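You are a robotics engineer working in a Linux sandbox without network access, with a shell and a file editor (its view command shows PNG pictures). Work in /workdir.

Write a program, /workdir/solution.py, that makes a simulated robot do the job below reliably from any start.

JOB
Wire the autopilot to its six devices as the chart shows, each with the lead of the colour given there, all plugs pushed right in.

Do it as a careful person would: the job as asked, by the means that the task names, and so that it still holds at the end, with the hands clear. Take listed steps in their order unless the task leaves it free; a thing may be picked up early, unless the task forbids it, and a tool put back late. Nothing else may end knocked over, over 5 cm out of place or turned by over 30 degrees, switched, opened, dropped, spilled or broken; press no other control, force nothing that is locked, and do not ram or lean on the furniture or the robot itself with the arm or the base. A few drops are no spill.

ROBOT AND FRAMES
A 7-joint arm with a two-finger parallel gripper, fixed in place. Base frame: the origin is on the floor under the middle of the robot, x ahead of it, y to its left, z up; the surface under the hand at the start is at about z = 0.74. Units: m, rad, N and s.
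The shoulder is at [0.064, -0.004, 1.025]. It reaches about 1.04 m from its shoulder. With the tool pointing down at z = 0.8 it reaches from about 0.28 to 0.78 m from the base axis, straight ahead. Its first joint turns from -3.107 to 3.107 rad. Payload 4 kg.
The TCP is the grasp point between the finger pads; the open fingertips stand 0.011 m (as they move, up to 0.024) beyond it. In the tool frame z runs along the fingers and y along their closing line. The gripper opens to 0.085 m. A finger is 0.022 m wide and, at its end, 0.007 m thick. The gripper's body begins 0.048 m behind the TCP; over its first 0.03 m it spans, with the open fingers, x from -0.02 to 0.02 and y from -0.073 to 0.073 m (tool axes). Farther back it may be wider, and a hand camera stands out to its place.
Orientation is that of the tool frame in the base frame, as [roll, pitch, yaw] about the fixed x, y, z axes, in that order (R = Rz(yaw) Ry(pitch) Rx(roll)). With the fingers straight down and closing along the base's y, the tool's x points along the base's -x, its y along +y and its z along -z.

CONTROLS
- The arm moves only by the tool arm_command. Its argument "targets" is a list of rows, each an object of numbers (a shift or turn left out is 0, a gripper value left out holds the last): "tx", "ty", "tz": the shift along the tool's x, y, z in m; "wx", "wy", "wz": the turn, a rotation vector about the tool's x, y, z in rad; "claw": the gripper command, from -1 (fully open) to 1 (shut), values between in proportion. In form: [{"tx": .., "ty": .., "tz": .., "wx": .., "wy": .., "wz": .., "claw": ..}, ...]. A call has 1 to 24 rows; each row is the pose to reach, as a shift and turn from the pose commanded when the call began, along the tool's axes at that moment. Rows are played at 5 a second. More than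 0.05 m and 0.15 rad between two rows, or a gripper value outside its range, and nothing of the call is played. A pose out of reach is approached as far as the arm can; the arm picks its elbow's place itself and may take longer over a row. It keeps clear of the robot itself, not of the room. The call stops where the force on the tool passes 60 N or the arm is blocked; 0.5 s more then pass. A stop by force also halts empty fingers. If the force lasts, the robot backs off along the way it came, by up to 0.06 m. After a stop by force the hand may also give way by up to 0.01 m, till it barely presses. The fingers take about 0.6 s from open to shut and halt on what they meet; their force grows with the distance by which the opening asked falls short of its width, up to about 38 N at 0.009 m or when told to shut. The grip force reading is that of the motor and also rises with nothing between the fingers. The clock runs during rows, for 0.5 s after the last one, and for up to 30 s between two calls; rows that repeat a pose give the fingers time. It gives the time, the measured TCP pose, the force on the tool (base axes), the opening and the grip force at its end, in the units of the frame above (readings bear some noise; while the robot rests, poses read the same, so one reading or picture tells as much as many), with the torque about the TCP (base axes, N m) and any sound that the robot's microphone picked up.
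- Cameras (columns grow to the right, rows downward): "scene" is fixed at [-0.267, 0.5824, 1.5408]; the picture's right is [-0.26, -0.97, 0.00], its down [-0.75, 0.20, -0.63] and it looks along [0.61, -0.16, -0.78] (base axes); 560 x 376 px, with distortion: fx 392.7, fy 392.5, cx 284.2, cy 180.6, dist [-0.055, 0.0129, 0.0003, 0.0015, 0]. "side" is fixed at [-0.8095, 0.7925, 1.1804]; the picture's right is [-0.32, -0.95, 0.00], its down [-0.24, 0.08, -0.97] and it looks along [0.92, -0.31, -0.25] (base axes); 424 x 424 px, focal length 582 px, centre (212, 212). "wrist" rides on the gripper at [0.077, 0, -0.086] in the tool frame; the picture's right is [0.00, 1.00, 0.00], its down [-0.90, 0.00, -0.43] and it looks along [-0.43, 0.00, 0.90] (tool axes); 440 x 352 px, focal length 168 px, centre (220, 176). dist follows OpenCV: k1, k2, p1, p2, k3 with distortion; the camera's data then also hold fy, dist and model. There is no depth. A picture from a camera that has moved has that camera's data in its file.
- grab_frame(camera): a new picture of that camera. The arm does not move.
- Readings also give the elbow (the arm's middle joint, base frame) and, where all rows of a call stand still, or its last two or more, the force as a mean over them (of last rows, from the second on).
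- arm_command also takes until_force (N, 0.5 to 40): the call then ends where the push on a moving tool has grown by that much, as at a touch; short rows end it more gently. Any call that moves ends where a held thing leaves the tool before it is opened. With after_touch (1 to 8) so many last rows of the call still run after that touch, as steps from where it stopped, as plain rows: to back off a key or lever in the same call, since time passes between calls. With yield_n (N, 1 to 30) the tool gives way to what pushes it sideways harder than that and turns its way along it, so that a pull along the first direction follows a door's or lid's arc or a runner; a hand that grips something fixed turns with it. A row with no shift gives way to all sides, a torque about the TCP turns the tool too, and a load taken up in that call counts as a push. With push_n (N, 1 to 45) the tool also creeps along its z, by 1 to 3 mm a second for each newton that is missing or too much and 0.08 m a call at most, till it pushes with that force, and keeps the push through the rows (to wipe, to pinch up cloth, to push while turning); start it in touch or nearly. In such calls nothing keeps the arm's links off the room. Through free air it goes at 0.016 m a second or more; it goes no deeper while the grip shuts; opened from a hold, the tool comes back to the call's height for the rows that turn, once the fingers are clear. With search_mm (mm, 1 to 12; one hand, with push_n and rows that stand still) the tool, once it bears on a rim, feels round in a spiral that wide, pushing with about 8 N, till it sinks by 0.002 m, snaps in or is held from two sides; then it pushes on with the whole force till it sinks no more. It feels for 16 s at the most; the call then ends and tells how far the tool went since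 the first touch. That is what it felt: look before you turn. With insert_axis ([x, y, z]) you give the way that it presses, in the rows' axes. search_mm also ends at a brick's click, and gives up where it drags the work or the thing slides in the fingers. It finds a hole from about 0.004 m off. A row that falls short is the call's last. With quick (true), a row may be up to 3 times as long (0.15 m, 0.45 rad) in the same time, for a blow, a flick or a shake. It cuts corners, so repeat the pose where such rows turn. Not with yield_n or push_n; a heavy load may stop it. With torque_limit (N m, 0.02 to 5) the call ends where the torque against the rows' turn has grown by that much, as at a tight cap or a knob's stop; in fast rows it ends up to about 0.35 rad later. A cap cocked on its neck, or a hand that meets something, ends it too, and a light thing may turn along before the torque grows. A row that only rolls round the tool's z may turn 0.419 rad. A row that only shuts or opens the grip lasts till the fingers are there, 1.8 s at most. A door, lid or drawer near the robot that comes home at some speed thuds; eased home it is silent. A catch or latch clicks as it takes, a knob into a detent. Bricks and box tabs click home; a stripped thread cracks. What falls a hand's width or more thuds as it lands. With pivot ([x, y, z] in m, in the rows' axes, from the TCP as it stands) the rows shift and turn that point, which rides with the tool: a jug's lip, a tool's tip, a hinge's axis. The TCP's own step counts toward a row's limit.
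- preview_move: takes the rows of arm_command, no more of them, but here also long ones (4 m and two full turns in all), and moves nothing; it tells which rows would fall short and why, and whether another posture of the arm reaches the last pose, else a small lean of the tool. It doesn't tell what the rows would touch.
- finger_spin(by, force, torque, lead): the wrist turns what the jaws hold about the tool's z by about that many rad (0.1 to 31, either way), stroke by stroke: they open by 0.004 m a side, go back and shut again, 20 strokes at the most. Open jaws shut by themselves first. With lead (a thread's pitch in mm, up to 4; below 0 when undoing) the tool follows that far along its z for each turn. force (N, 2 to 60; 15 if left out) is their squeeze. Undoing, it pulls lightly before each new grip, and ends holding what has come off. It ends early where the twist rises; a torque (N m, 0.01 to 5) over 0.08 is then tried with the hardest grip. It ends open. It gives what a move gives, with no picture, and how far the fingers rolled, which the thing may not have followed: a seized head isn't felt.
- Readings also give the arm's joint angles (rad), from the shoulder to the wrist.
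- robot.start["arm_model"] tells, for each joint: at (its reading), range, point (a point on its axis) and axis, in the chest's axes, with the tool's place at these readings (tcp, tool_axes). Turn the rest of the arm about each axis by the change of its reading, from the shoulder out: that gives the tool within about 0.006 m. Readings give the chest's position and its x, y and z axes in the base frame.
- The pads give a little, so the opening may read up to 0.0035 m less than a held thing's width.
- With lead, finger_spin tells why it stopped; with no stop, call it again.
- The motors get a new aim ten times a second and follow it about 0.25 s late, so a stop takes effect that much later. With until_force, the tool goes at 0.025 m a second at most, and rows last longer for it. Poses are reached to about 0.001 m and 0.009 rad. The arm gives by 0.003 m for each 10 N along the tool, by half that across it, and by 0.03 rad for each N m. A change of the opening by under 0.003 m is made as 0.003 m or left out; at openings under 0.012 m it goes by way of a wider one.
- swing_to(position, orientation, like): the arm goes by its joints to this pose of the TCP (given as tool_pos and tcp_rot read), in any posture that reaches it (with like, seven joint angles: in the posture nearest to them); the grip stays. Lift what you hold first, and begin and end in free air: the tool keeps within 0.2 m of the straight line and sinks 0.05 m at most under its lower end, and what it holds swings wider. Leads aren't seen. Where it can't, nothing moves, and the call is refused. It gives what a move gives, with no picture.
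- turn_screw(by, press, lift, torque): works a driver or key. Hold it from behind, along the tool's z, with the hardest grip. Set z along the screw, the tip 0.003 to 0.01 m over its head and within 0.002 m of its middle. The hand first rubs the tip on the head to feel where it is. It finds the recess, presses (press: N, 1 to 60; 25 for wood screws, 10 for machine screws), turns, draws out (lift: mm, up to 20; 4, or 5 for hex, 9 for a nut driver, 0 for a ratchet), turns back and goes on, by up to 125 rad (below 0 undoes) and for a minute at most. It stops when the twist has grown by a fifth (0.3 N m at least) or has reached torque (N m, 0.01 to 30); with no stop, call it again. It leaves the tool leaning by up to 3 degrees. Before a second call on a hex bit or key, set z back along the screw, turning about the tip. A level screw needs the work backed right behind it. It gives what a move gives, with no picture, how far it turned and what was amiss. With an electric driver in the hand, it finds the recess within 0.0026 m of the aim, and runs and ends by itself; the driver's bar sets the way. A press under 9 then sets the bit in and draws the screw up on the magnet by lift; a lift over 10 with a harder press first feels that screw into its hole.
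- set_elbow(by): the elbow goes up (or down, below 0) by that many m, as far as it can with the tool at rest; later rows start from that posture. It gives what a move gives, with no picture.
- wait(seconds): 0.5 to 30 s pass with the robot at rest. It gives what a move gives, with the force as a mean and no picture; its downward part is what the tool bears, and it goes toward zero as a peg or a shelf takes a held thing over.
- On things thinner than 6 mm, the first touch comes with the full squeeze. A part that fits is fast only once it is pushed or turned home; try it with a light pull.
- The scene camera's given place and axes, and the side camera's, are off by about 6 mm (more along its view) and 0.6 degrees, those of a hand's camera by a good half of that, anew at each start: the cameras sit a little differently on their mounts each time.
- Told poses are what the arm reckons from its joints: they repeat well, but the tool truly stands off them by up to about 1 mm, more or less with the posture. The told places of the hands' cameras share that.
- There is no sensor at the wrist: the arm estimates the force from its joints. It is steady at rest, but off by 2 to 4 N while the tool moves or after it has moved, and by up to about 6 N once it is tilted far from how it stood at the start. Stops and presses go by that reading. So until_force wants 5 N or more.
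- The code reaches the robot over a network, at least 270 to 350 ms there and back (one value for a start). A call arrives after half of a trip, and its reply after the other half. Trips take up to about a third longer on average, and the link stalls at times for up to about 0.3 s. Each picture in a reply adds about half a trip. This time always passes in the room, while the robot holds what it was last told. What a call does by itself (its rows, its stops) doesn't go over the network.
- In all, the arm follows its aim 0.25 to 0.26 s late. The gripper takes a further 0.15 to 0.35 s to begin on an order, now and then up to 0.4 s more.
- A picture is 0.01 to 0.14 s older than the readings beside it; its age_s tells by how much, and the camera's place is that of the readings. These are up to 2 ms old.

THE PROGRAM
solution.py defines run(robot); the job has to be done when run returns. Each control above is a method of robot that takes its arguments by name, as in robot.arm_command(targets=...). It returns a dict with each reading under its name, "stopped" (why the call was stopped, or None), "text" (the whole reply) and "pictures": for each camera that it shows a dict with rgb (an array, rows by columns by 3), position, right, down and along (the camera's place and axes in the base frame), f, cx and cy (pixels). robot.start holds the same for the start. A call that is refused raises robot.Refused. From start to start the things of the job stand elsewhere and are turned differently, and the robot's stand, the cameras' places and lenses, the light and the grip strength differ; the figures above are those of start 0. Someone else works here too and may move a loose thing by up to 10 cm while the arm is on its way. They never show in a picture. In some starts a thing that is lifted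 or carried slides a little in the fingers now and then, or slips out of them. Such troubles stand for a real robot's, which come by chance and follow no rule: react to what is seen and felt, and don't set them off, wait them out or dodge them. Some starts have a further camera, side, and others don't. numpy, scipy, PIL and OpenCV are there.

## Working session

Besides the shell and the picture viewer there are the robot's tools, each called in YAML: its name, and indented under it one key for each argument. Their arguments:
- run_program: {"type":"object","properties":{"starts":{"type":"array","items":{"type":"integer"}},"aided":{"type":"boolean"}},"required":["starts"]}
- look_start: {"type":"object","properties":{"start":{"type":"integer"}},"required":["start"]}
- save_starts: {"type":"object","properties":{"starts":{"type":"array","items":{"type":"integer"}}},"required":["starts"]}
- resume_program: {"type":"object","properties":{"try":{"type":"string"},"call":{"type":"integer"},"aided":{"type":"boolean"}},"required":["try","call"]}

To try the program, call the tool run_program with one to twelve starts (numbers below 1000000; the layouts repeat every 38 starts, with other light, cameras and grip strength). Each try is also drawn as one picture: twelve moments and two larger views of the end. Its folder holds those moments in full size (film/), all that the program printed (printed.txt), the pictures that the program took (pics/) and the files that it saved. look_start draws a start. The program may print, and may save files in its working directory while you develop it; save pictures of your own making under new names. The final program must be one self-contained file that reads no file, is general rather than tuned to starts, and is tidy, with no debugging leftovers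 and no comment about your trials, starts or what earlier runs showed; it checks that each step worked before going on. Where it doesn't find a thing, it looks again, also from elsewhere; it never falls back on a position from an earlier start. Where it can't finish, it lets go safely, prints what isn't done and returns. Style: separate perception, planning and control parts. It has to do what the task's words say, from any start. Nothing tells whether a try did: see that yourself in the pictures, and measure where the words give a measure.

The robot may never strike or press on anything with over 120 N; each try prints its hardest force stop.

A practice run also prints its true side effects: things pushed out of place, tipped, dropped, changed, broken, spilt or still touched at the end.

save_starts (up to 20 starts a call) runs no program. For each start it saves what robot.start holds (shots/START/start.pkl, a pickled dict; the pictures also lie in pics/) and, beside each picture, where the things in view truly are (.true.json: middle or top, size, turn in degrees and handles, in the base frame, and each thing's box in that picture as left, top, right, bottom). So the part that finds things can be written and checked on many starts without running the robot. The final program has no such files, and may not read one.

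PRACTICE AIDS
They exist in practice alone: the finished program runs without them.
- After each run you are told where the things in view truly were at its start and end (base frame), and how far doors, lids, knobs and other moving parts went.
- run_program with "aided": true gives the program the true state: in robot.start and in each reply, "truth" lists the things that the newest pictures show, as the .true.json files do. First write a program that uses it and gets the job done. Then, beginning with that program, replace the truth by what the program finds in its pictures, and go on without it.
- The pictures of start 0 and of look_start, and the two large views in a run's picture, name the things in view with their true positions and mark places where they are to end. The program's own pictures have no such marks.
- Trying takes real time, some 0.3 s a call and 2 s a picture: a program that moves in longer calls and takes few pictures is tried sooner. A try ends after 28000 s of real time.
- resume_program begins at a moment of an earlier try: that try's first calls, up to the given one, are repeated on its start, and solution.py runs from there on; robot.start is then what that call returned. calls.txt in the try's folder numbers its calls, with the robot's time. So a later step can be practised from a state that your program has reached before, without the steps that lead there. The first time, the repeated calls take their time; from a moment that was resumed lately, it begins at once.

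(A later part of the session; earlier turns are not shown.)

View /workdir/v/a.png

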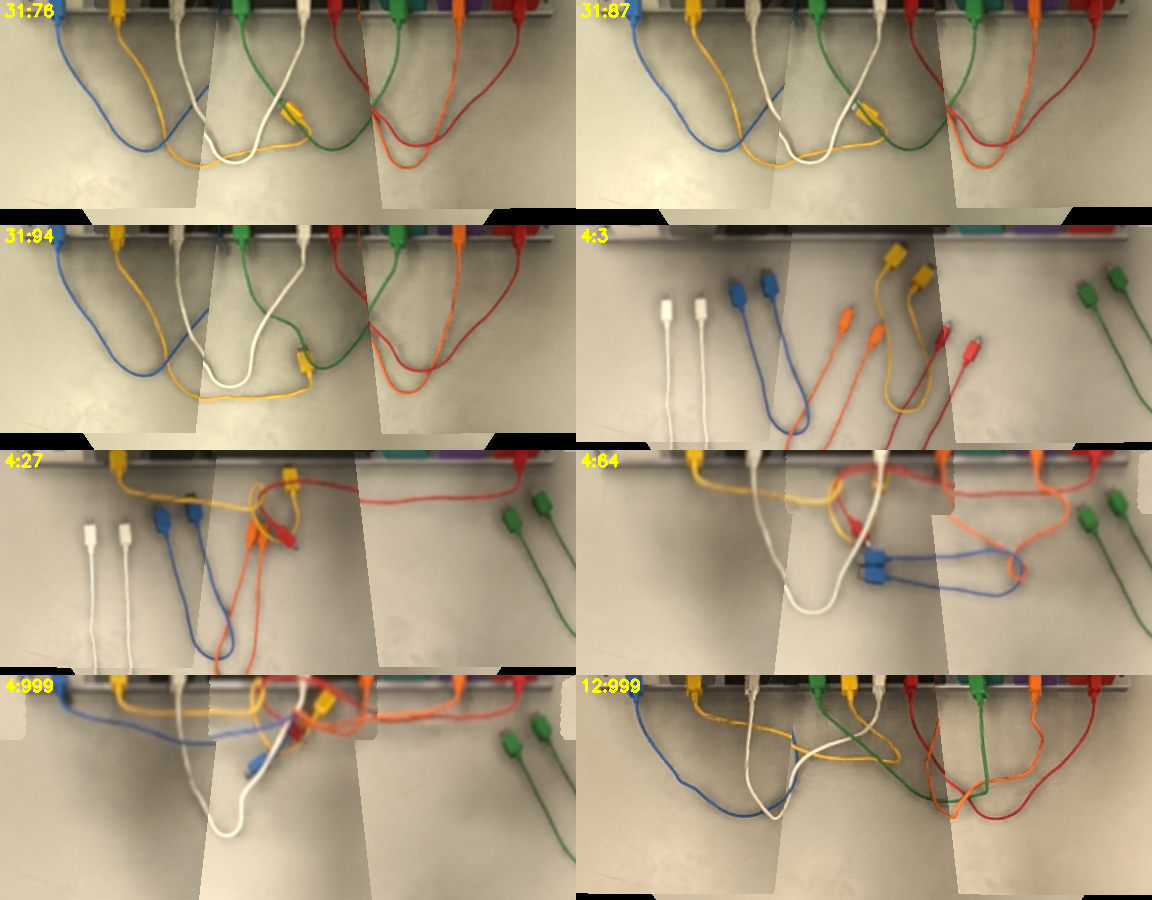

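```bash
cd /workdir; for s in 0 22 17 12; do python3 lg.py 016_start$s f | sed 's/ true([^)]*T0 y-\?[0-3])//; s/ firm / f/; s/aside //; s/ p-\?0 / /' | cut -c1-150; done
```

```text
016_start0 ......p.xxxp..a.a.papa. 1051s attempts 23
   362s yellow>REC #28 at 21,-26,7 h0.8 s0.74 f114.9 follow follow cord160 c13.2 gap1.6 pull 60,-30
   472s yellow>C #36 at -213,3,6 h2.9 s0.00 true(-2,6,29 T-1 y-164) f202.0
   494s yellow>C #38 at -213,3,6 h2.8 s0.00 true(-3,6,29 T-1 y-162) f203.8
   513s yellow>C #40 at -213,2,6 h2.8 s0.00 true(-2,5,29 T-1 y-163) f205.3
   543s yellow>C #43 at 98,-113,6 h-1.2 s0.00 f119.1 follow cord65 c3.3 gap2.4 pull -90,-50
   699s green>B #54 at 270,-114,6 h0.2 s0.76 f16.4 cord20 c1.9 gap2.8 to 250,-130 h0.2
   796s green>RAD #60 at 222,-119,6 h-1.2 s0.79 f15.3 body8 c2.0 gap17.2 to 192,-160 h-1.2
   889s yellow>C #67 at 75,-107,8 h-0.7 p-9 s0.78 true(-1,0,-0 T-4 y0) f19.7 cord85 c3.0 gap2.4 pull -150,50
   930s yellow>C #69 at -80,-57,6 h0.2 s0.76 f17.0 cord10 c1.6 gap2.4 to -50,-140 h0.1 under
   973s yellow>C #71 at -46,-140,6 h0.1 s0.65 f19.5 cord45 c2.5 gap2.4 pull -100,80
   1012s yellow>C #73 at -93,-101,6 h-0.2 s0.76 true(0,0,-0 T-4 y0) f12.9 cord5 c1.2 gap1.2 to -73,-120 h-0.2
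016_start22 ....a.....a..pampaaaaaaaaI. 1263s attempts 27
   259s yellow>REC #20 at 26,-79,7 h0.0 p1 s0.69 f16.8 cord15 c1.3 gap2.3 to -4,-80 h0.0
   558s green>RAD #42 at 242,-107,6 h-1.2 s0.59 true(1,0,1 T-4 y2) f19.8 body8 c2.1 gap17.1 to 162,-80 h-1.2 under
   704s white>BUZ #53 at -157,-19,6 h1.7 s0.77 f105.2 cord45 c2.5 gap2.9 pull -40,-100
   740s white>BUZ #55 at -192,-105,6 h2.1 s0.52 f19.4 cord15 c1.3 gap2.3 to -192,-200 h1.2 under
   787s white>BUZ #57 at -172,-147,9 h1.3 p-11 s0.47 true(-0,-10,2 T-30 y-4) f12.0 body16 c2.2 again 0,-6 s0.6
   812s white>BUZ #60 at -171,-148,9 h1.3 p-11 s0.47 true(-0,-8,2 T-30 y-4) f13.4 cord110 c3.4 gap2.3 pull 150,0
   853s white>BUZ #62 at -33,-177,11 h1.4 p-27 s0.66 true(-1,-4,-2 T-27 y2) f14.0 body-1 c0.5 gap13.3 to -43,-200 h1.2
   895s white>BUZ #65 at -47,-197,6 h1.5 s0.00 true(-0,-1,4 T-29 y-0) f100.0 cord10 c1.8 gap13.6 to -57,-170 h1.2
   936s white>BUZ #67 at -61,-161,9 h1.4 p-13 s0.43 true(-1,-3,1 T-29 y-12) f13.2 body-0 c0.5 gap13.3 to -61,-190 h1.2
   978s white>BUZ #70 at -67,-187,12 h1.4 p-28 s0.64 true(-1,-5,-1 T-29 y-2) f16.2 body-1 c0.6 gap13.3 to -57,-210 h1.2 FORCE
   1022s white>BUZ #73 at -60,-205,10 h1.6 p-17 s0.52 true(-2,-2,1 T-29 y-4) f13.7 body-1 c0.7 gap13.3 to -110,-210 h1.2
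   1066s white>BUZ #76 at -113,-207,11 h1.5 p-26 s0.64 true(-1,-4,-1 T-28 y-0) f15.2 body-1 c0.5 gap12.8 to -143,-210 h1.2 FORCE
   1109s white>BUZ #79 at -144,-207,11 h1.6 p-26 s0.69 true(-1,-5,-2 T-28 y-1) f14.5 body-1 c0.5 gap12.8 to -174,-210 h1.2
   1153s white>BUZ #82 at -173,-207,11 h1.6 p-24 s0.69 true(-0,-4,-2 T-27 y-1) f14.9 body-1 c0.5 gap13.3 to -203,-200 h1.2
   1198s white>BUZ #85 at -202,-197,11 h1.7 p-22 s0.68 true(-0,-4,-1 T-27 y-3) f0.0 gap13.3 before true(1,-4,-1 T-4 y0) 3.9/3N 3.9/14N 3.7/30N 3.9/29N
016_start17 ...a...attap.p.p.a.paIa.p. 1210s attempts 26
   208s yellow>C #16 at 19,-42,7 h-0.9 p2 s0.80 f102.0 cord20 c1.4 gap2.7 to 19,-80 h-0.9
   399s green>B #30 at 175,-142,6 h0.5 s0.72 f16.4 cord15 c1.3 gap2.4 to 155,-110 h0.5 FORCE
   442s green>B #32 at 158,-112,6 h0.4 s0.80 true(0,1,1 T-2 y-0) f1.9 FORCE touched 11
   469s green>B #35 at 158,-112,7 h0.4 p-1 s0.77 true(0,1,1 T-2 y-1) f3.3 lag [-1.72 -0.67 -4.13  3.41 - STOP:None [-2.79 -0.44 -3.83  5.22 -8.21 -3.8
   500s green>B #38 at 159,-114,7 h0.4 p-1 s0.77 true(0,2,1 T-2 y-0) f5.0 body8 c1.1 gap17.3 to 159,-80 h0.4
   543s orange>AIR #41 at -109,-22,7 h0.1 p1 s0.71 f114.8 cord90 c3.0 gap2.4 pull -60,-60 FORCE
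   641s orange>F #47 at -137,-86,12 h1.1 p-5 s0.76 true(1,2,-2 T-9 y-1) f16.7 follow cord105 c3.9 gap2.4 pull 110,-80
   744s white>D #54 at -284,-98,6 h-2.6 s0.00 f100.0 cord115 c3.3 gap2.7 pull 130,40
   839s white>BUZ #60 at -285,-64,6 h1.3 s0.73 f14.7 body8 c4.3 gap12.7 to -255,-90 h1.2
   937s green>RAD #67 at 198,-95,7 h0.2 p-1 s0.64 true(-1,1,1 T-4 y1) f19.6 cord50 c2.5 gap2.4 pull 70,-40
   973s green>RAD #69 at 247,-112,6 h0.2 s0.55 f19.4 cord20 c1.6 gap2.7 to 287,-130 h0.2 under
   1018s green>RAD #71 at 290,-125,6 h-0.1 s0.79 f0.0 gap17.3 before true(-0,0,-2 T-2 y-0) -0.1/13N -0.1/24N -0.3/35N
   1082s green>RAD #75 at 213,-89,6 h-0.6 s0.79 true(-1,1,1 T-1 y-0) f16.2 body8 c2.6 gap17.3 to 223,-110 h-0.6
   1169s green>B #82 at 241,-117,8 h-1.1 p-9 s0.70 true(-0,1,0 T-10 y-0) f15.4 cord65 c3.2 gap1.6 pull -80,40
016_start12 ......aa.ppptaaa...p.ttpeppp. 1401s attempts 29
   356s orange>AIR #28 at -36,-61,6 h-0.5 s0.71 true(1,-1,1 T-3 y90) f12.3 body-8 c2.5 gap13.3 to -6,-90 h-0.5
   397s orange>AIR #31 at -6,-92,6 h-1.0 s0.77 true(2,0,2 T0 y178) f16.4 body16 c2.0 gap13.3 to -6,-120 h-1.0
   492s orange>F #38 at -47,-15,11 h0.9 p-9 s0.75 f104.8 follow follow cord125 c16.5 gap1.9 pull 150,-90 FORCE
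   544s orange>F #42 at -32,-33,6 h0.7 s0.71 f121.6 follow follow cord115 c5.6 gap1.5 pull 40,-60 FORCE
   594s orange>F #46 at -41,-33,7 h0.7 p1 s0.85 f118.5 follow follow cord130 c6.4 gap1.9 pull 70,-50 FORCE
   647s orange>F #50 at -41,-32,6 h0.9 s0.83 f119.2 follow follow cord45 c19.1 FORCE touched 5
   691s white>D #54 at -260,-111,7 h0.9 p-1 s0.68 true(-0,-1,0 T-1 y1) f16.0 cord10 c1.7 gap3.0 to -280,-130 h0.9 lag [ -4.54  -4.67  -2.83   9. STOP:
   736s white>D #56 at -279,-120,7 h1.1 p-3 s0.74 true(-0,-1,0 T-2 y-1) f14.0 cord10 c1.3 gap3.0 to -279,-150 h1.1 FORCE lag [-3.76 -2.97 -3.1   2.44 
   782s white>D #58 at -274,-119,8 h1.0 p-8 s0.75 true(1,-2,-1 T-3 y1) f13.9 body15 c1.8 gap13.3 to -274,-150 h1.0
   994s green>RAD #73 at 217,-55,6 h-1.1 s0.88 f21.4 cord60 c2.7 gap2.2 pull -20,-50
   1076s orange>F #79 at -43,-30,7 h0.8 p-2 s0.77 f119.9 follow follow cord90 c20.1 FORCE touched 4
   1119s orange>F #83 at -43,-31,6 h0.8 s0.79 f119.1 follow follow cord35 c20.1 FORCE touched 5
   1161s orange>F #87 at -44,-30,6 h0.8 s0.77 f118.8 follow follow cord315 c7.2 gap2.2 pull 120,-150 FORCE
   1216s orange>F #91 at -53,-15,6 h1.1 s0.44 f120.1 follow follow cord100 c20.6 gap0.0
   1260s orange>F #95 at -83,-18,6 h1.1 s0.52 f118.3 follow follow cord205 c6.1 gap2.2 pull 110,-60 FORCE lag [-2.75 -4.4   4.41  4.65 - STOP:None [-2
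   1320s orange>F #99 at -47,-66,7 h1.3 p-3 s0.64 true(1,-1,-1 T0 y-20) f21.1 follow cord165 c5.2 gap1.9 pull 70,-50
   1365s orange>F #102 at 46,-98,6 h0.6 s0.79 true(1,0,1 T-2 y-1) f12.9 cord50 c2.5 gap3.0 pull -40,-60
```

```bash
cd /workdir && ls && wc -l src/* && cp -r src src_v2 && cat mk.sh dbg.py && cat src/a_head.py src/b_geometry.py
```

```text
base.py
cal.pkl
coarse.pkl
data.py
dbg.py
dev.py
e1.py
e2.py
e3.py
e4.py
e5.py
e6.py
face.npy
ld.py
lg.py
lg.sh
lib.py
mk.sh
mont.py
pics
runs
shots
solution.py
src
src_v1
start0
t1.py
t10.py
t11.py
t2.py
t20.py
t21.py
t22.py
t23.py
t24.py
t25.py
t26.py
t27.py
t28.py
t2b.py
t3.py
t30.py
t31.py
t32.py
t33.py
t34.py
t35.py
t36.py
t37.py
t38.py
t39.py
t4.py
t5.py
t6.py
t7.py
t8.py
t9.py
t_coarse.py
t_kin.py
up.py
v
x1.py
x2.py
xp.py
   82 src/a_head.py
  129 src/b_geometry.py
   55 src/c_coarse.py
   84 src/d_fine.py
   62 src/e_chart.py
  270 src/f_leads.py
  207 src/k_plan.py
  141 src/m_arm.py
  399 src/p_job.py
 1429 total
#!/bin/bash
# usage: mk.sh main.py  -> solution.py ; lib.py holds the parts alone
cat src/[a-y]_*.py > lib.py; cat lib.py $1 > solution.py; python3 -c "import solution"


import pickle  # DBG
np.set_printoptions(precision=2, suppress=True, linewidth=200, legacy='1.25')  # DBG
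_N = [0]  # DBG
def log(*a, quiet=False):  # DBG
    with open('log.txt', 'a') as f: print(*a, file=f)  # DBG
def _plain(x):  # DBG
    if isinstance(x, View): return ('View', np.uint8(x.rgb * 255 + .5), x.pose.R, x.pose.p, x.focal, x.centre, np.packbits(x.hidden))  # DBG
    if isinstance(x, (Pose, Plug, Socket)): return (type(x).__name__, dict(x.__dict__))  # DBG
    if isinstance(x, (list, tuple)): return [_plain(y) for y in x]  # DBG
    return x  # DBG
def dump(name, x):  # DBG
    _N[0] += 1; pickle.dump(_plain(x), open(f'd{_N[0]:03d}_{name}.pkl', 'wb')); log(f'      [d{_N[0]:03d}_{name}]')  # DBG
def true_plug(arm, plug):  # DBG
    best = None  # DBG
    for t in arm.last.get('truth') or []:  # DBG
        if 'plug' in t['name']:  # DBG
            p = plug.level_pose.inverse() @ (arm.frame.inverse() @ np.array(t['centre'])) - [0, 0.0045, 0]  # DBG
            if best is None or np.linalg.norm(p) < np.linalg.norm(best[0]): best = (p, t)  # DBG
    return f"TRUE {np.round(best[0] * 1e3, 1)} T{best[1]['tilt'] - 90} y{np.degrees(wrapped(np.radians(best[1]['yaw']) - arm.frame.vector()[5] - plug.heading)):.0f}" if best and np.linalg.norm(best[0]) < 0.03 else ''  # DBG
"""Wires the autopilot to its six devices as the chart shows.

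The rail frame has its origin on the table under the middle of the autopilot's front:
u runs along the row of boxes from the GPS to POWER, v into their fronts, z up.
Lengths are in metres, angles in radians.
"""
import copy
import functools
import itertools
from dataclasses import dataclass, replace

import cv2
import numpy as np
from scipy import ndimage
from scipy.optimize import least_squares, linear_sum_assignment, minimize
from scipy.sparse.csgraph import dijkstra
from scipy.spatial import cKDTree
from scipy.spatial.transform import Rotation

MM = 0.001
UP = np.array([0.0, 0.0, 1.0])
TABLE_Z = 0.74

# The hand.
FULL_GAP = 0.0852
FINGER_HALF = 0.011
FINGER_THICK = 0.0078
NARROW_TIP_Z = 0.0243

# The leads.
HUES = {"red": (357, 15), "orange": (25, 13), "yellow": (50, 14), "green": (133, 40), "blue": (216, 28)}
COLOURS = [*HUES, "white"]
BARE, UNSEEN = len(COLOURS), len(COLOURS) + 1
PLUG_LENGTH = 0.025
PLUG_HEIGHT = 0.013
PIN_LENGTH = 0.009
FLAT, ROUND = 0.017, 0.013
CORD_LENGTH = 0.35
CORD_RADIUS = 0.002
CORD_STEP = 0.005
BOOT_END = 0.0225


# The boxes on the rail.
@dataclass(frozen=True)
class Box:
    u: float
    paint: str
    width: float = 0.052
    depth: float = 0.056


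@dataclass(frozen=True)
class Socket:
    name: str
    u: float
    plug_width: float


BOXES = [Box(-0.280, "light"), Box(-0.150, "dark"), Box(0.0, "dark", 0.222, 0.066),
         Box(0.150, "teal"), Box(0.215, "purple"), Box(0.280, "red")]
PURPLE_BOX = BOXES[4]
DEVICES = [Socket("GPS", -0.280, FLAT), Socket("RECEIVER", -0.215, FLAT), Socket("BUZZER", -0.150, ROUND),
           Socket("RADIO", 0.150, FLAT), Socket("AIRSPEED", 0.215, ROUND), Socket("POWER", 0.280, ROUND)]
PORTS = [Socket(f"port {letter}", 0.034 * (k - 2.5), FLAT if k < 3 else ROUND) for k, letter in enumerate("ABCDEF")]
SOCKET_Z = 0.036
LABEL_Z = 0.062
LABEL_HALF = (0.0108, 0.0117)
TABLE_AREA = (-0.42, -0.30, 0.42, -0.004)

# The chart on its easel behind the rail: its lean, and about how high its drawing of the rail is.
CHART_LEAN = 0.5
DRAWING_Z = 0.28

# The work: how far round a plug a close look reaches, the most a lead is pulled with (N), and when to give up.
SITE_REACH = 0.1
PULL_LIMIT = 11
MOST_ATTEMPTS = 90


class Unfinished(Exception):
    """The job cannot be carried on."""


# ---------------------------------------------------------------- geometry

@dataclass
class Pose:
    """A rigid frame: the columns of R are its axes, p is its origin."""
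    R: np.ndarray
    p: np.ndarray

    @classmethod
    def from_vector(cls, shift_and_turn):
        return cls(Rotation.from_rotvec(shift_and_turn[3:]).as_matrix(), np.array(shift_and_turn[:3], float))

    @classmethod
    def level(cls, x, y, z, yaw):
        return cls.from_vector([x, y, z, 0.0, 0.0, yaw])

    def __matmul__(self, other):
        if isinstance(other, Pose):
            return Pose(self.R @ other.R, self.R @ other.p + self.p)
        return np.asarray(other, float) @ self.R.T + self.p

    def inverse(self):
        return Pose(self.R.T, -self.R.T @ self.p)

    def vector(self):
        return np.r_[self.p, Rotation.from_matrix(self.R).as_rotvec()]

    def shifted(self, by):
        return Pose(self.R, self.p + by)


CAMERA_MOUNT = Pose(Rotation.from_euler("xz", [-0.4451, np.pi / 2]).as_matrix(), np.array([0.077, 0.0, -0.0862]))


def ramp(value, zero, one):
    return np.clip((value - zero) / (one - zero), 0.0, 1.0)


def wrapped(angle):
    return (angle + np.pi) % (2 * np.pi) - np.pi


def hue_distance(hue, other):
    return np.abs((hue - other + 180) % 360 - 180)


def grid(*axes):
    return np.stack(np.meshgrid(*axes, indexing="ij"), -1).reshape(-1, len(axes))


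def ahead(heading):
    """The level direction that is turned by `heading` from the rail's v, to the left."""
    return np.array([-np.sin(heading), np.cos(heading), 0.0])


def hand_pose(position, heading=0.0, tilt=0.0):
    """Fingers down and leaning forward by `tilt`, with the hand's camera behind them."""
    z = ahead(heading) * np.sin(tilt) - UP * np.cos(tilt)
    x = -ahead(heading) * np.cos(tilt) - UP * np.sin(tilt)
    return Pose(np.c_[x, np.cross(z, x), z], np.array(position, float))


def placed(points, spots):
    """Points (n, 3) of a level thing at each of the spots (m, 3: x, y, yaw): (m, n, 3)."""
    x, y, yaw = np.asarray(spots, float).T[:, :, None]
    cos, sin = np.cos(yaw), np.sin(yaw)
    a, b, z = points.T
    return np.stack([x + cos * a - sin * b, y + sin * a + cos * b, z + 0 * x], -1)


def tip_depth(gap):
    """How far the fingertips stand beyond the TCP: they swing forward as they close."""
    return np.interp(gap, [0.02, 0.035, 0.06, FULL_GAP], [NARROW_TIP_Z, 0.0235, 0.0195, 0.011])


def hand_girth(height, gap):
    """The half sizes of the hand along the tool's x and y at a height above the fingertips."""
    heights = [0.0, 0.014, 0.022, 0.036, 0.052, 0.07, 0.095, 0.14]
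    x = np.interp(height, heights, [FINGER_HALF, FINGER_HALF, FINGER_HALF, 0.014, 0.015, 0.02, 0.022, 0.04])
    y = np.interp(height, heights, gap / 2 + np.array([FINGER_THICK, FINGER_THICK, 0.014, 0.022, 0.033, 0.044, 0.056, 0.056]))
    return x, np.minimum(y, 0.075)


class View:
    """A picture and the camera that took it; `pose` is the camera's (right, down, along)."""

    def __init__(self, picture):
        self.rgb = np.asarray(picture["rgb"], np.float32) / 255
        left, _, right = np.linalg.svd(np.array([picture[k] for k in ("right", "down", "along")]).T)
        self.pose = Pose(left @ right, np.array(picture["position"], float))
        self.focal = np.array([picture["f"], picture.get("fy", picture["f"])])
        self.centre = np.array([picture["cx"], picture["cy"]]) - 0.5
        self.dist = np.array(picture.get("dist", np.zeros(5)), float)
        self.hidden = np.zeros(self.rgb.shape[:2], bool)

    def leads(self):
        return lead_maps(self)

    def moved_to(self, pose):
        view = copy.copy(self)
        view.pose = pose
        return view

    def project(self, points):
        local = self.pose.inverse() @ points
        flat = local[..., :2] / np.maximum(local[..., 2:], 1e-4)
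        if self.dist.any():
            r2 = np.minimum((flat ** 2).sum(-1, keepdims=True), 1.5)
            flat = flat * (1 + self.dist[0] * r2 + self.dist[1] * r2 ** 2)
        return flat * self.focal + self.centre

    def on_level(self, pixels, z):
        """Where the rays through the pixels meet the level plane at height z."""
        flat = (np.asarray(pixels, float).reshape(-1, 2) - self.centre) / self.focal
        flat = flat / (1 + self.dist[0] * (flat ** 2).sum(-1, keepdims=True))
        rays = np.c_[flat, np.ones(len(flat))] @ self.pose.R.T
        return self.pose.p + rays * (z - self.pose.p[2]) / rays[:, 2:]

    def sample(self, image, points, outside=0.0):
        """The values of an image of the picture's size at the places where the points show."""
        pixels = self.project(points)
        where = [pixels[..., 1], pixels[..., 0]]
        if image.ndim == 2:
            return ndimage.map_coordinates(image, where, order=1, cval=outside)
        return np.stack([ndimage.map_coordinates(image[..., k], where, order=1, cval=outside)
                         for k in range(image.shape[2])], -1)
```

```bash
cd /workdir && cat src/f_leads.py
```

```text
# ---------------------------------------------------------------- perception: the leads

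@dataclass
class Plug:
    """A loose plug: the middle of its body, the way its pin points, and how far that is above level."""
    colour: str
    p: np.ndarray
    heading: float
    width: float
    score: float
    pitch: float = 0.0

    @property
    def level_pose(self):
        return Pose.level(*self.p, self.heading)

    @property
    def pose(self):
        return self.level_pose @ Pose.from_vector([0, 0, 0, self.pitch, 0, 0])

    @property
    def spot(self):
        return np.array([*self.p[:2], self.heading, self.p[2], self.pitch])


def hand_mask(lens, gap):
    """The pixels that the hand hides; `lens` is a view whose camera is given in the tool frame."""
    mask = np.zeros(lens.rgb.shape[:2], np.uint8)
    for side in (-1, 1):
        corners = []
        for height in (0.0, 0.022, 0.036, 0.052, 0.07):
            x, y = hand_girth(height, gap)
            corners += [[a, side * b, tip_depth(gap) - height] for a in (-x, x) for b in (gap / 2, y + 0.15 * height)]
        cv2.fillConvexPoly(mask, cv2.convexHull(np.int32(np.round(lens.project(corners)))), 1)
    mask[270:] = 1
    return ndimage.binary_dilation(mask, iterations=3)


def surroundings(image, size):
    """The median about each pixel, for values from 0 to 2.5."""
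    return cv2.medianBlur(np.uint8(np.clip(image * 100, 0, 255)), size).astype(np.float32) / 100


def hue_maps(hue, saturation):
    """How much each pixel has each lead's hue."""
    return {colour: ramp(hue_distance(hue, centre), width + 2, width - 2)
            * ramp(saturation, 0.12, 0.42 if colour == "green" else 0.6)
            for colour, (centre, width) in HUES.items()}


def lead_maps(view):
    """For each lead's colour, how much each pixel stands out in it; NaN where the hand hides the table."""
    table = grid(np.arange(-0.34, 0.34, 0.005), np.arange(-0.26, -0.01, 0.005), [0])
    rgb = view.rgb / np.nanmedian(view.sample(np.where(view.hidden[..., None], np.nan, view.rgb), table, np.nan), 0)
    hue, saturation, _ = cv2.split(cv2.cvtColor(rgb.astype(np.float32), cv2.COLOR_RGB2HSV))
    backdrop = np.maximum(surroundings(saturation * ~view.hidden, 61) - 0.08, 0)
    maps = hue_maps(hue, saturation - backdrop)
    pale = rgb.min(2)
    coloured = sum(hue_maps(hue, saturation).values()) > 0.2
    ground = surroundings(np.where(coloured | view.hidden, 1, pale), 41)
    maps["white"] = ramp(pale / np.maximum(ground, 0.6), 1.06, 1.24) * ~coloured
    return {colour: np.where(view.hidden, np.nan, m).astype(np.float32) for colour, m in maps.items()}


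def plug_outline(width):
    """A plug's outline from above: points, outward normals, and the half height or the radius there."""
    a, b, c = width / 2, PLUG_LENGTH / 2, 5 * MM
    rows = [[side * a, t * b, side, 0, c, 0] for side in (-1, 1) for t in (-0.7, -0.35, 0, 0.35, 0.7)]
    rows += [[t * a, b, 0, 1, c, 0] for t in (-0.5, -0.2, 0.2, 0.5)] + [[t * a, -b, 0, -1, c, 0] for t in (-0.85, 0.85)]
    rows += [[0, -b - back * MM, side, 0, 0, radius * MM] for side in (-1, 1)
             for back, radius in ((4, 3.3), (7, 3.3), (11, 2.2), (14, 2.2))]
    x, y, nx, ny, half_height, radius = np.array(rows).T
    return np.c_[x, y, 0 * x], np.c_[nx, ny, 0 * x], half_height[:, None], radius[:, None]


def plug_score(views, colour, width, spots):
    """How well a plug at each of the spots (u, v, heading, z, pitch) matches the outline of its colour."""
    def laid(points):
        along = points[:, 1, None] * np.stack([-np.sin(spots[:, 2]), np.cos(spots[:, 2]), 0 * spots[:, 2]], -1)[:, None]
        pitch = spots[:, 4, None, None]
        return placed(points, spots[:, :3]) + (np.cos(pitch) - 1) * along \
            + (spots[:, 3, None, None] + points[:, 1, None] * np.sin(pitch)) * UP

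    edge, normal, half_height, radius = plug_outline(width)
    solid = np.r_[grid([-width / 4, width / 4], np.array([-7.5, 0, 7.5]) * MM, [0]),
                  grid([0], -np.array([16.5, 19.5, 22.5, 26.5]) * MM, [0]), grid([0], np.array([19.5, 23.5]) * MM, [0])]
    weights = np.repeat([0.2 / 6, 0.2 / 4, -0.1 / 2], [6, 4, 2])
    edge, solid, normal = laid(edge), laid(solid), placed(normal, spots[:, :3] * [0, 0, 1])
    scores = []
    for view in views:
        image, margin = view.leads[colour], max(1.2 * MM, 1.3 * view.pose.p[2] / view.focal[0])
        slope = ((view.pose.p - edge) * normal).sum(-1, keepdims=True) / view.pose.p[2]
        outline = edge - UP * np.clip(slope * 10, -1, 1) * half_height + normal * radius * np.hypot(1, slope)
        inner, outer, body = (view.sample(image, points, np.nan)
                              for points in (outline - margin * normal, outline + margin * normal, solid))
        scores.append(0.6 * (inner - outer).mean(-1) + body @ weights)
    scores = np.array(scores)
    return np.nansum(scores, 0) / (np.isfinite(scores).sum(0) + 0.1)


def resting_height(pitch):
    """The height of the middle of a pitched plug whose lowest edge is on the table."""
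    return PLUG_HEIGHT / 2 * np.cos(pitch) + PLUG_LENGTH / 2 * np.abs(np.sin(pitch))


def fit_plug(views, colour, width, spot, free=3):
    """The plug that fits best near a spot (u, v, heading, z, pitch), of which the first `free` may change."""
    def score(x):
        spots = np.c_[x, np.tile(spot[free:], (len(x), 1))]
        afloat = spots[:, 3] - resting_height(spots[:, 4])
        unlikely = 0.2 * np.tanh(afloat / (2 * MM)) - 500 * np.minimum(afloat, 0) if free > 3 else 0
        return 10 * plug_score(views, colour, width, spots) - unlikely

    x, best = climb(score, spot[:free], [2 * MM, 2 * MM, 0.15, 2 * MM, 0.1][:free])
    u, v, heading, z, pitch = np.r_[x, spot[free:]]
    return Plug(colour, np.array([u, v, z]), wrapped(heading), width, best / 10, pitch)


def measure_plug(views, plug):
    """A plug with its height and pitch fitted too; what is within the doubt of the fit counts as lying flat."""
    plug = max((fit_plug(views, plug.colour, plug.width, np.r_[plug.spot[:3], resting_height(pitch), pitch], 5)
                for pitch in (0, -0.2)), key=lambda fitted: fitted.score)
    pitch = plug.pitch * ramp(abs(plug.pitch), 0.06, 0.11)
    z = plug.p[2] if plug.p[2] > resting_height(plug.pitch) + 2.5 * MM else resting_height(pitch)
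    return fit_plug(views, plug.colour, plug.width, np.r_[plug.spot[:3], z, pitch])


def find_plugs(views, colour, width, area):
    """The plugs of a colour that lie within an area (least u, least v, most u, most v), the clearest first."""
    us, vs = np.arange(area[0], area[2], 2 * MM), np.arange(area[1], area[3], 2 * MM)
    cells = grid(us, vs, [PLUG_HEIGHT / 2])
    seen = np.array([view.sample(view.leads[colour], cells, np.nan) for view in views])
    plan = (np.nansum(seen, 0) / (np.isfinite(seen).sum(0) + 0.01)).reshape(len(us), len(vs))
    blob = ndimage.gaussian_filter(plan, 2.5) - ndimage.gaussian_filter(plan, 10)
    peaks = np.flatnonzero((blob == ndimage.maximum_filter(blob, 5)) & (blob > 0.15))
    peaks = peaks[np.argsort(-blob.ravel()[peaks])[:10]]
    tries = grid(*[np.arange(-9, 9.1, 3) * MM] * 2, np.radians(np.arange(0, 360, 15)), [0], [0])
    spots = np.concatenate([tries + [u, v, 0, z, 0] for u, v, z in cells[peaks]] or [np.zeros((0, 5))])
    scores = plug_score(views, colour, width, spots)
    plugs = []
    while len(plugs) < 3 and len(spots) and scores.max() > 0.3:
        spot = spots[scores.argmax()]
        plug = fit_plug(views, colour, width, spot)
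        if all(np.linalg.norm(plug.p - other.p) > 0.011 for other in plugs):
            plugs.append(plug)
        inside = np.abs(plug.pose.inverse() @ spots[:, [0, 1, 3]])[:, :2] < [0.009, 0.02]
        apart = ~inside.all(1) & (np.linalg.norm(spots[:, :2] - spot[:2], axis=1) > 0.005)
        spots, scores = spots[apart], scores[apart]
    return sorted(plugs, key=lambda plug: -plug.score)


def pixel_kinds(view, points):
    """What each point's pixel shows: the number of a lead's colour, BARE or UNSEEN."""
    maps = np.array([view.leads[colour] for colour in COLOURS])
    kinds = np.where(view.hidden, UNSEEN, np.where(maps.sum(0) > 0.4, maps.argmax(0), BARE)).astype(np.int8)
    return ndimage.map_coordinates(kinds, view.project(points).T[::-1], order=0, cval=UNSEEN)


def accounted_for(view, points, kinds, known_points, known_kinds):
    """Which of the points show in the pixels of known points of their own colour."""
    def where(points, kinds):
        columns, rows = np.clip(np.round(view.project(points)), 0, np.array(view.hidden.shape[::-1]) - 1).astype(int).T
        return kinds, rows, columns

    taken = np.zeros((len(COLOURS), *view.hidden.shape), bool)
    taken[where(known_points, known_kinds)] = True
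    return ndimage.binary_dilation(taken, np.ones((1, 3, 3)))[where(points, kinds)]


def lead_points(views, middle, reach, hanging):
    """Points on the middle lines of all leads within `reach` of a place, and their colours.

    They are the middles of upright runs of cells that no view shows to be empty. A run off
    the table counts only if two views show it apart from what lies on the table, and high up
    only for the colours of the leads that are `hanging` from a socket.
    """
    cells = grid(*[np.arange(c - reach, c + reach, 1.5 * MM) for c in middle[:2]], np.arange(-0.008, 0.07, 2 * MM))
    seen = np.array([pixel_kinds(view, cells) for view in views])
    votes = np.array([(seen == kind).sum(0) for kind in range(UNSEEN + 1)])
    filled = np.flatnonzero((votes[BARE] == 0) & (votes[:BARE].max(0) >= 2) & (votes[UNSEEN] <= len(views) - 3)
                            & (cells[:, 1] < -3 * MM))
    cells, kinds = cells[filled], votes[:BARE, filled].argmax(0)
    first = (np.diff(filled, prepend=-2) > 1) | (np.diff(kinds, prepend=-1) != 0) | (np.diff(cells[:, 2], prepend=1) < 0)
    run = np.cumsum(first) - 1
    points = (cells[first] + cells[np.roll(first, -1)]) / 2
    lying = cells[first, 2] < 5 * MM
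    low = lying[run] & (np.abs(cells[:, 2] - PLUG_HEIGHT / 2) < 7 * MM)
    apart = sum((pixel_kinds(view, points) == kinds[first]) & ~accounted_for(view, points, kinds[first], cells[low], kinds[low])
                for view in views)
    points[points[:, 2] < 4.2 * MM, 2] = CORD_RADIUS
    colours = np.array(COLOURS)[kinds[first]]
    real = (lying | (apart >= 2)) & ((points[:, 2] < 0.02) | np.isin(colours, hanging) & (points[:, 1] < -PLUG_LENGTH))
    real[real] = cKDTree(points[real]).query_ball_point(points[real], 6 * MM, return_length=True) >= 8
    return points[real], colours[real]


def table_points(views):
    """Points on all leads as if they lay flat, each from the nearest view, and their colours."""
    cells = grid(np.arange(*TABLE_AREA[::2], 2 * MM), np.arange(*TABLE_AREA[1::2], 2 * MM), [CORD_RADIUS])
    seen = np.array([pixel_kinds(view, cells) for view in views])
    distances = np.array([np.linalg.norm(cells - view.pose.p, axis=1) for view in views])
    kinds = seen[np.argmin(distances + (seen == UNSEEN), 0), np.arange(len(cells))]
    return cells[kinds < BARE], np.array(COLOURS)[kinds[kinds < BARE]]


def trace_cord(points, start):
    """Level frames, a step apart, along the cord that the points show; they face back to where it starts."""
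    nodes = np.r_[[start], points]
    tree = cKDTree(nodes)
    hops = tree.sparse_distance_matrix(tree, 0.035, output_type="coo_matrix")
    length = np.nan_to_num(dijkstra(hops, indices=0), posinf=0)
    hops.data += 5 * np.maximum(hops.data - 4 * MM, 0)
    effort, before = dijkstra(hops, indices=0, return_predecessors=True)
    end = np.argmax(2 * length - effort)
    path = [end if length[end] > 0.04 else length.argmax()]
    while path[-1]:
        path.append(before[path[-1]])
    path = nodes[path[::-1]]
    arc = np.r_[0, np.cumsum(np.linalg.norm(np.diff(path, axis=0), axis=1))]
    if arc[-1] < 3 * CORD_STEP:
        return []
    line = np.array([np.interp(np.arange(0, arc[-1], CORD_STEP), arc, values) for values in path.T]).T
    line = np.array([np.mean([place, *nodes[near]], 0) for place, near in zip(line, tree.query_ball_point(line, 6 * MM))])
    onward = ndimage.gaussian_filter1d(np.gradient(line, axis=0), 1.2, axis=0)
    return [Pose.level(*place, np.arctan2(du, -dv)) for place, (du, dv, _) in zip(line, onward)]


def guess_plugs(points, colour, width, known_end):
    """Where a plug that cannot be made out should be: at the far end of its cord, if that shows."""
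    cords = [trace_cord(points, start) for start in points[np.argsort(np.linalg.norm(points - known_end, axis=1))[:200:40]]]
    cord = max(cords, key=len, default=[])
    return [Plug(colour, end.p + UP * 4.5 * MM, wrapped(end.vector()[5] + np.pi), width, 0.0) for end in cord[-1:]]


class Site:
    """What lies round a plug: its cord, and points on all leads with their distance along that cord."""

    def __init__(self, plug, points, colours):
        self.plug, self.points, self.colours = plug, points, colours
        x, y, z = (plug.pose.inverse() @ points).T
        same = colours == plug.colour
        body = same & (np.abs(x) < plug.width / 2 + 2.5 * MM) & (np.abs(y) < PLUG_LENGTH / 2 + 4 * MM)
        pin = (colours == "white") & (np.abs(x) < plug.width / 2 + 1 * MM) & (y > 0) & (z < 6 * MM) \
            & (y < PLUG_LENGTH / 2 + PIN_LENGTH + 2 * MM)
        boot = plug.pose @ [0, -BOOT_END, 0]
        self.cord = trace_cord(points[same & ~body], boot)
        line = [plug.pose @ [0, CORD_STEP - BOOT_END, 0]] + [frame.p for frame in self.cord]
        distance, nearest = cKDTree(np.multiply(line, [1, 1, 0.3])).query(points * [1, 1, 0.3])
        self.along = np.where(same & (distance < 6 * MM), (nearest - 1) * CORD_STEP, np.inf)
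        self.along[body | pin] = -3 * CORD_STEP

    def obstacles(self, along=0.0):
        """The points of everything but the lead's own stretch about a place along its cord."""
        return self.points[np.abs(self.along - along) > 0.03]

    def covered(self):
        """Whether a cord crosses above the plug, so that it would be lifted with it."""
        x, y, z = (self.plug.pose.inverse() @ self.obstacles()).T
        return np.sum((np.abs(x) < self.plug.width / 2 + 2 * MM) & (z > 1 * MM)
                      & (y > -PLUG_LENGTH / 2) & (y < PLUG_LENGTH / 2 + PIN_LENGTH + 2 * MM)) > 5


def plug_in_socket(views, socket, colour):
    """The plug of that colour as it sits in a socket; None if there is none."""
    spots = grid([socket.u], -PLUG_LENGTH / 2 - np.arange(-2, PIN_LENGTH / MM) * MM, [0], [SOCKET_Z], [0])
    nearest = sorted(views, key=lambda view: abs(view.pose.p[0] - socket.u))[:2]
    scores = plug_score(nearest, colour, socket.plug_width, spots)
    return fit_plug(nearest, colour, socket.plug_width, spots[scores.argmax()], 2)
```

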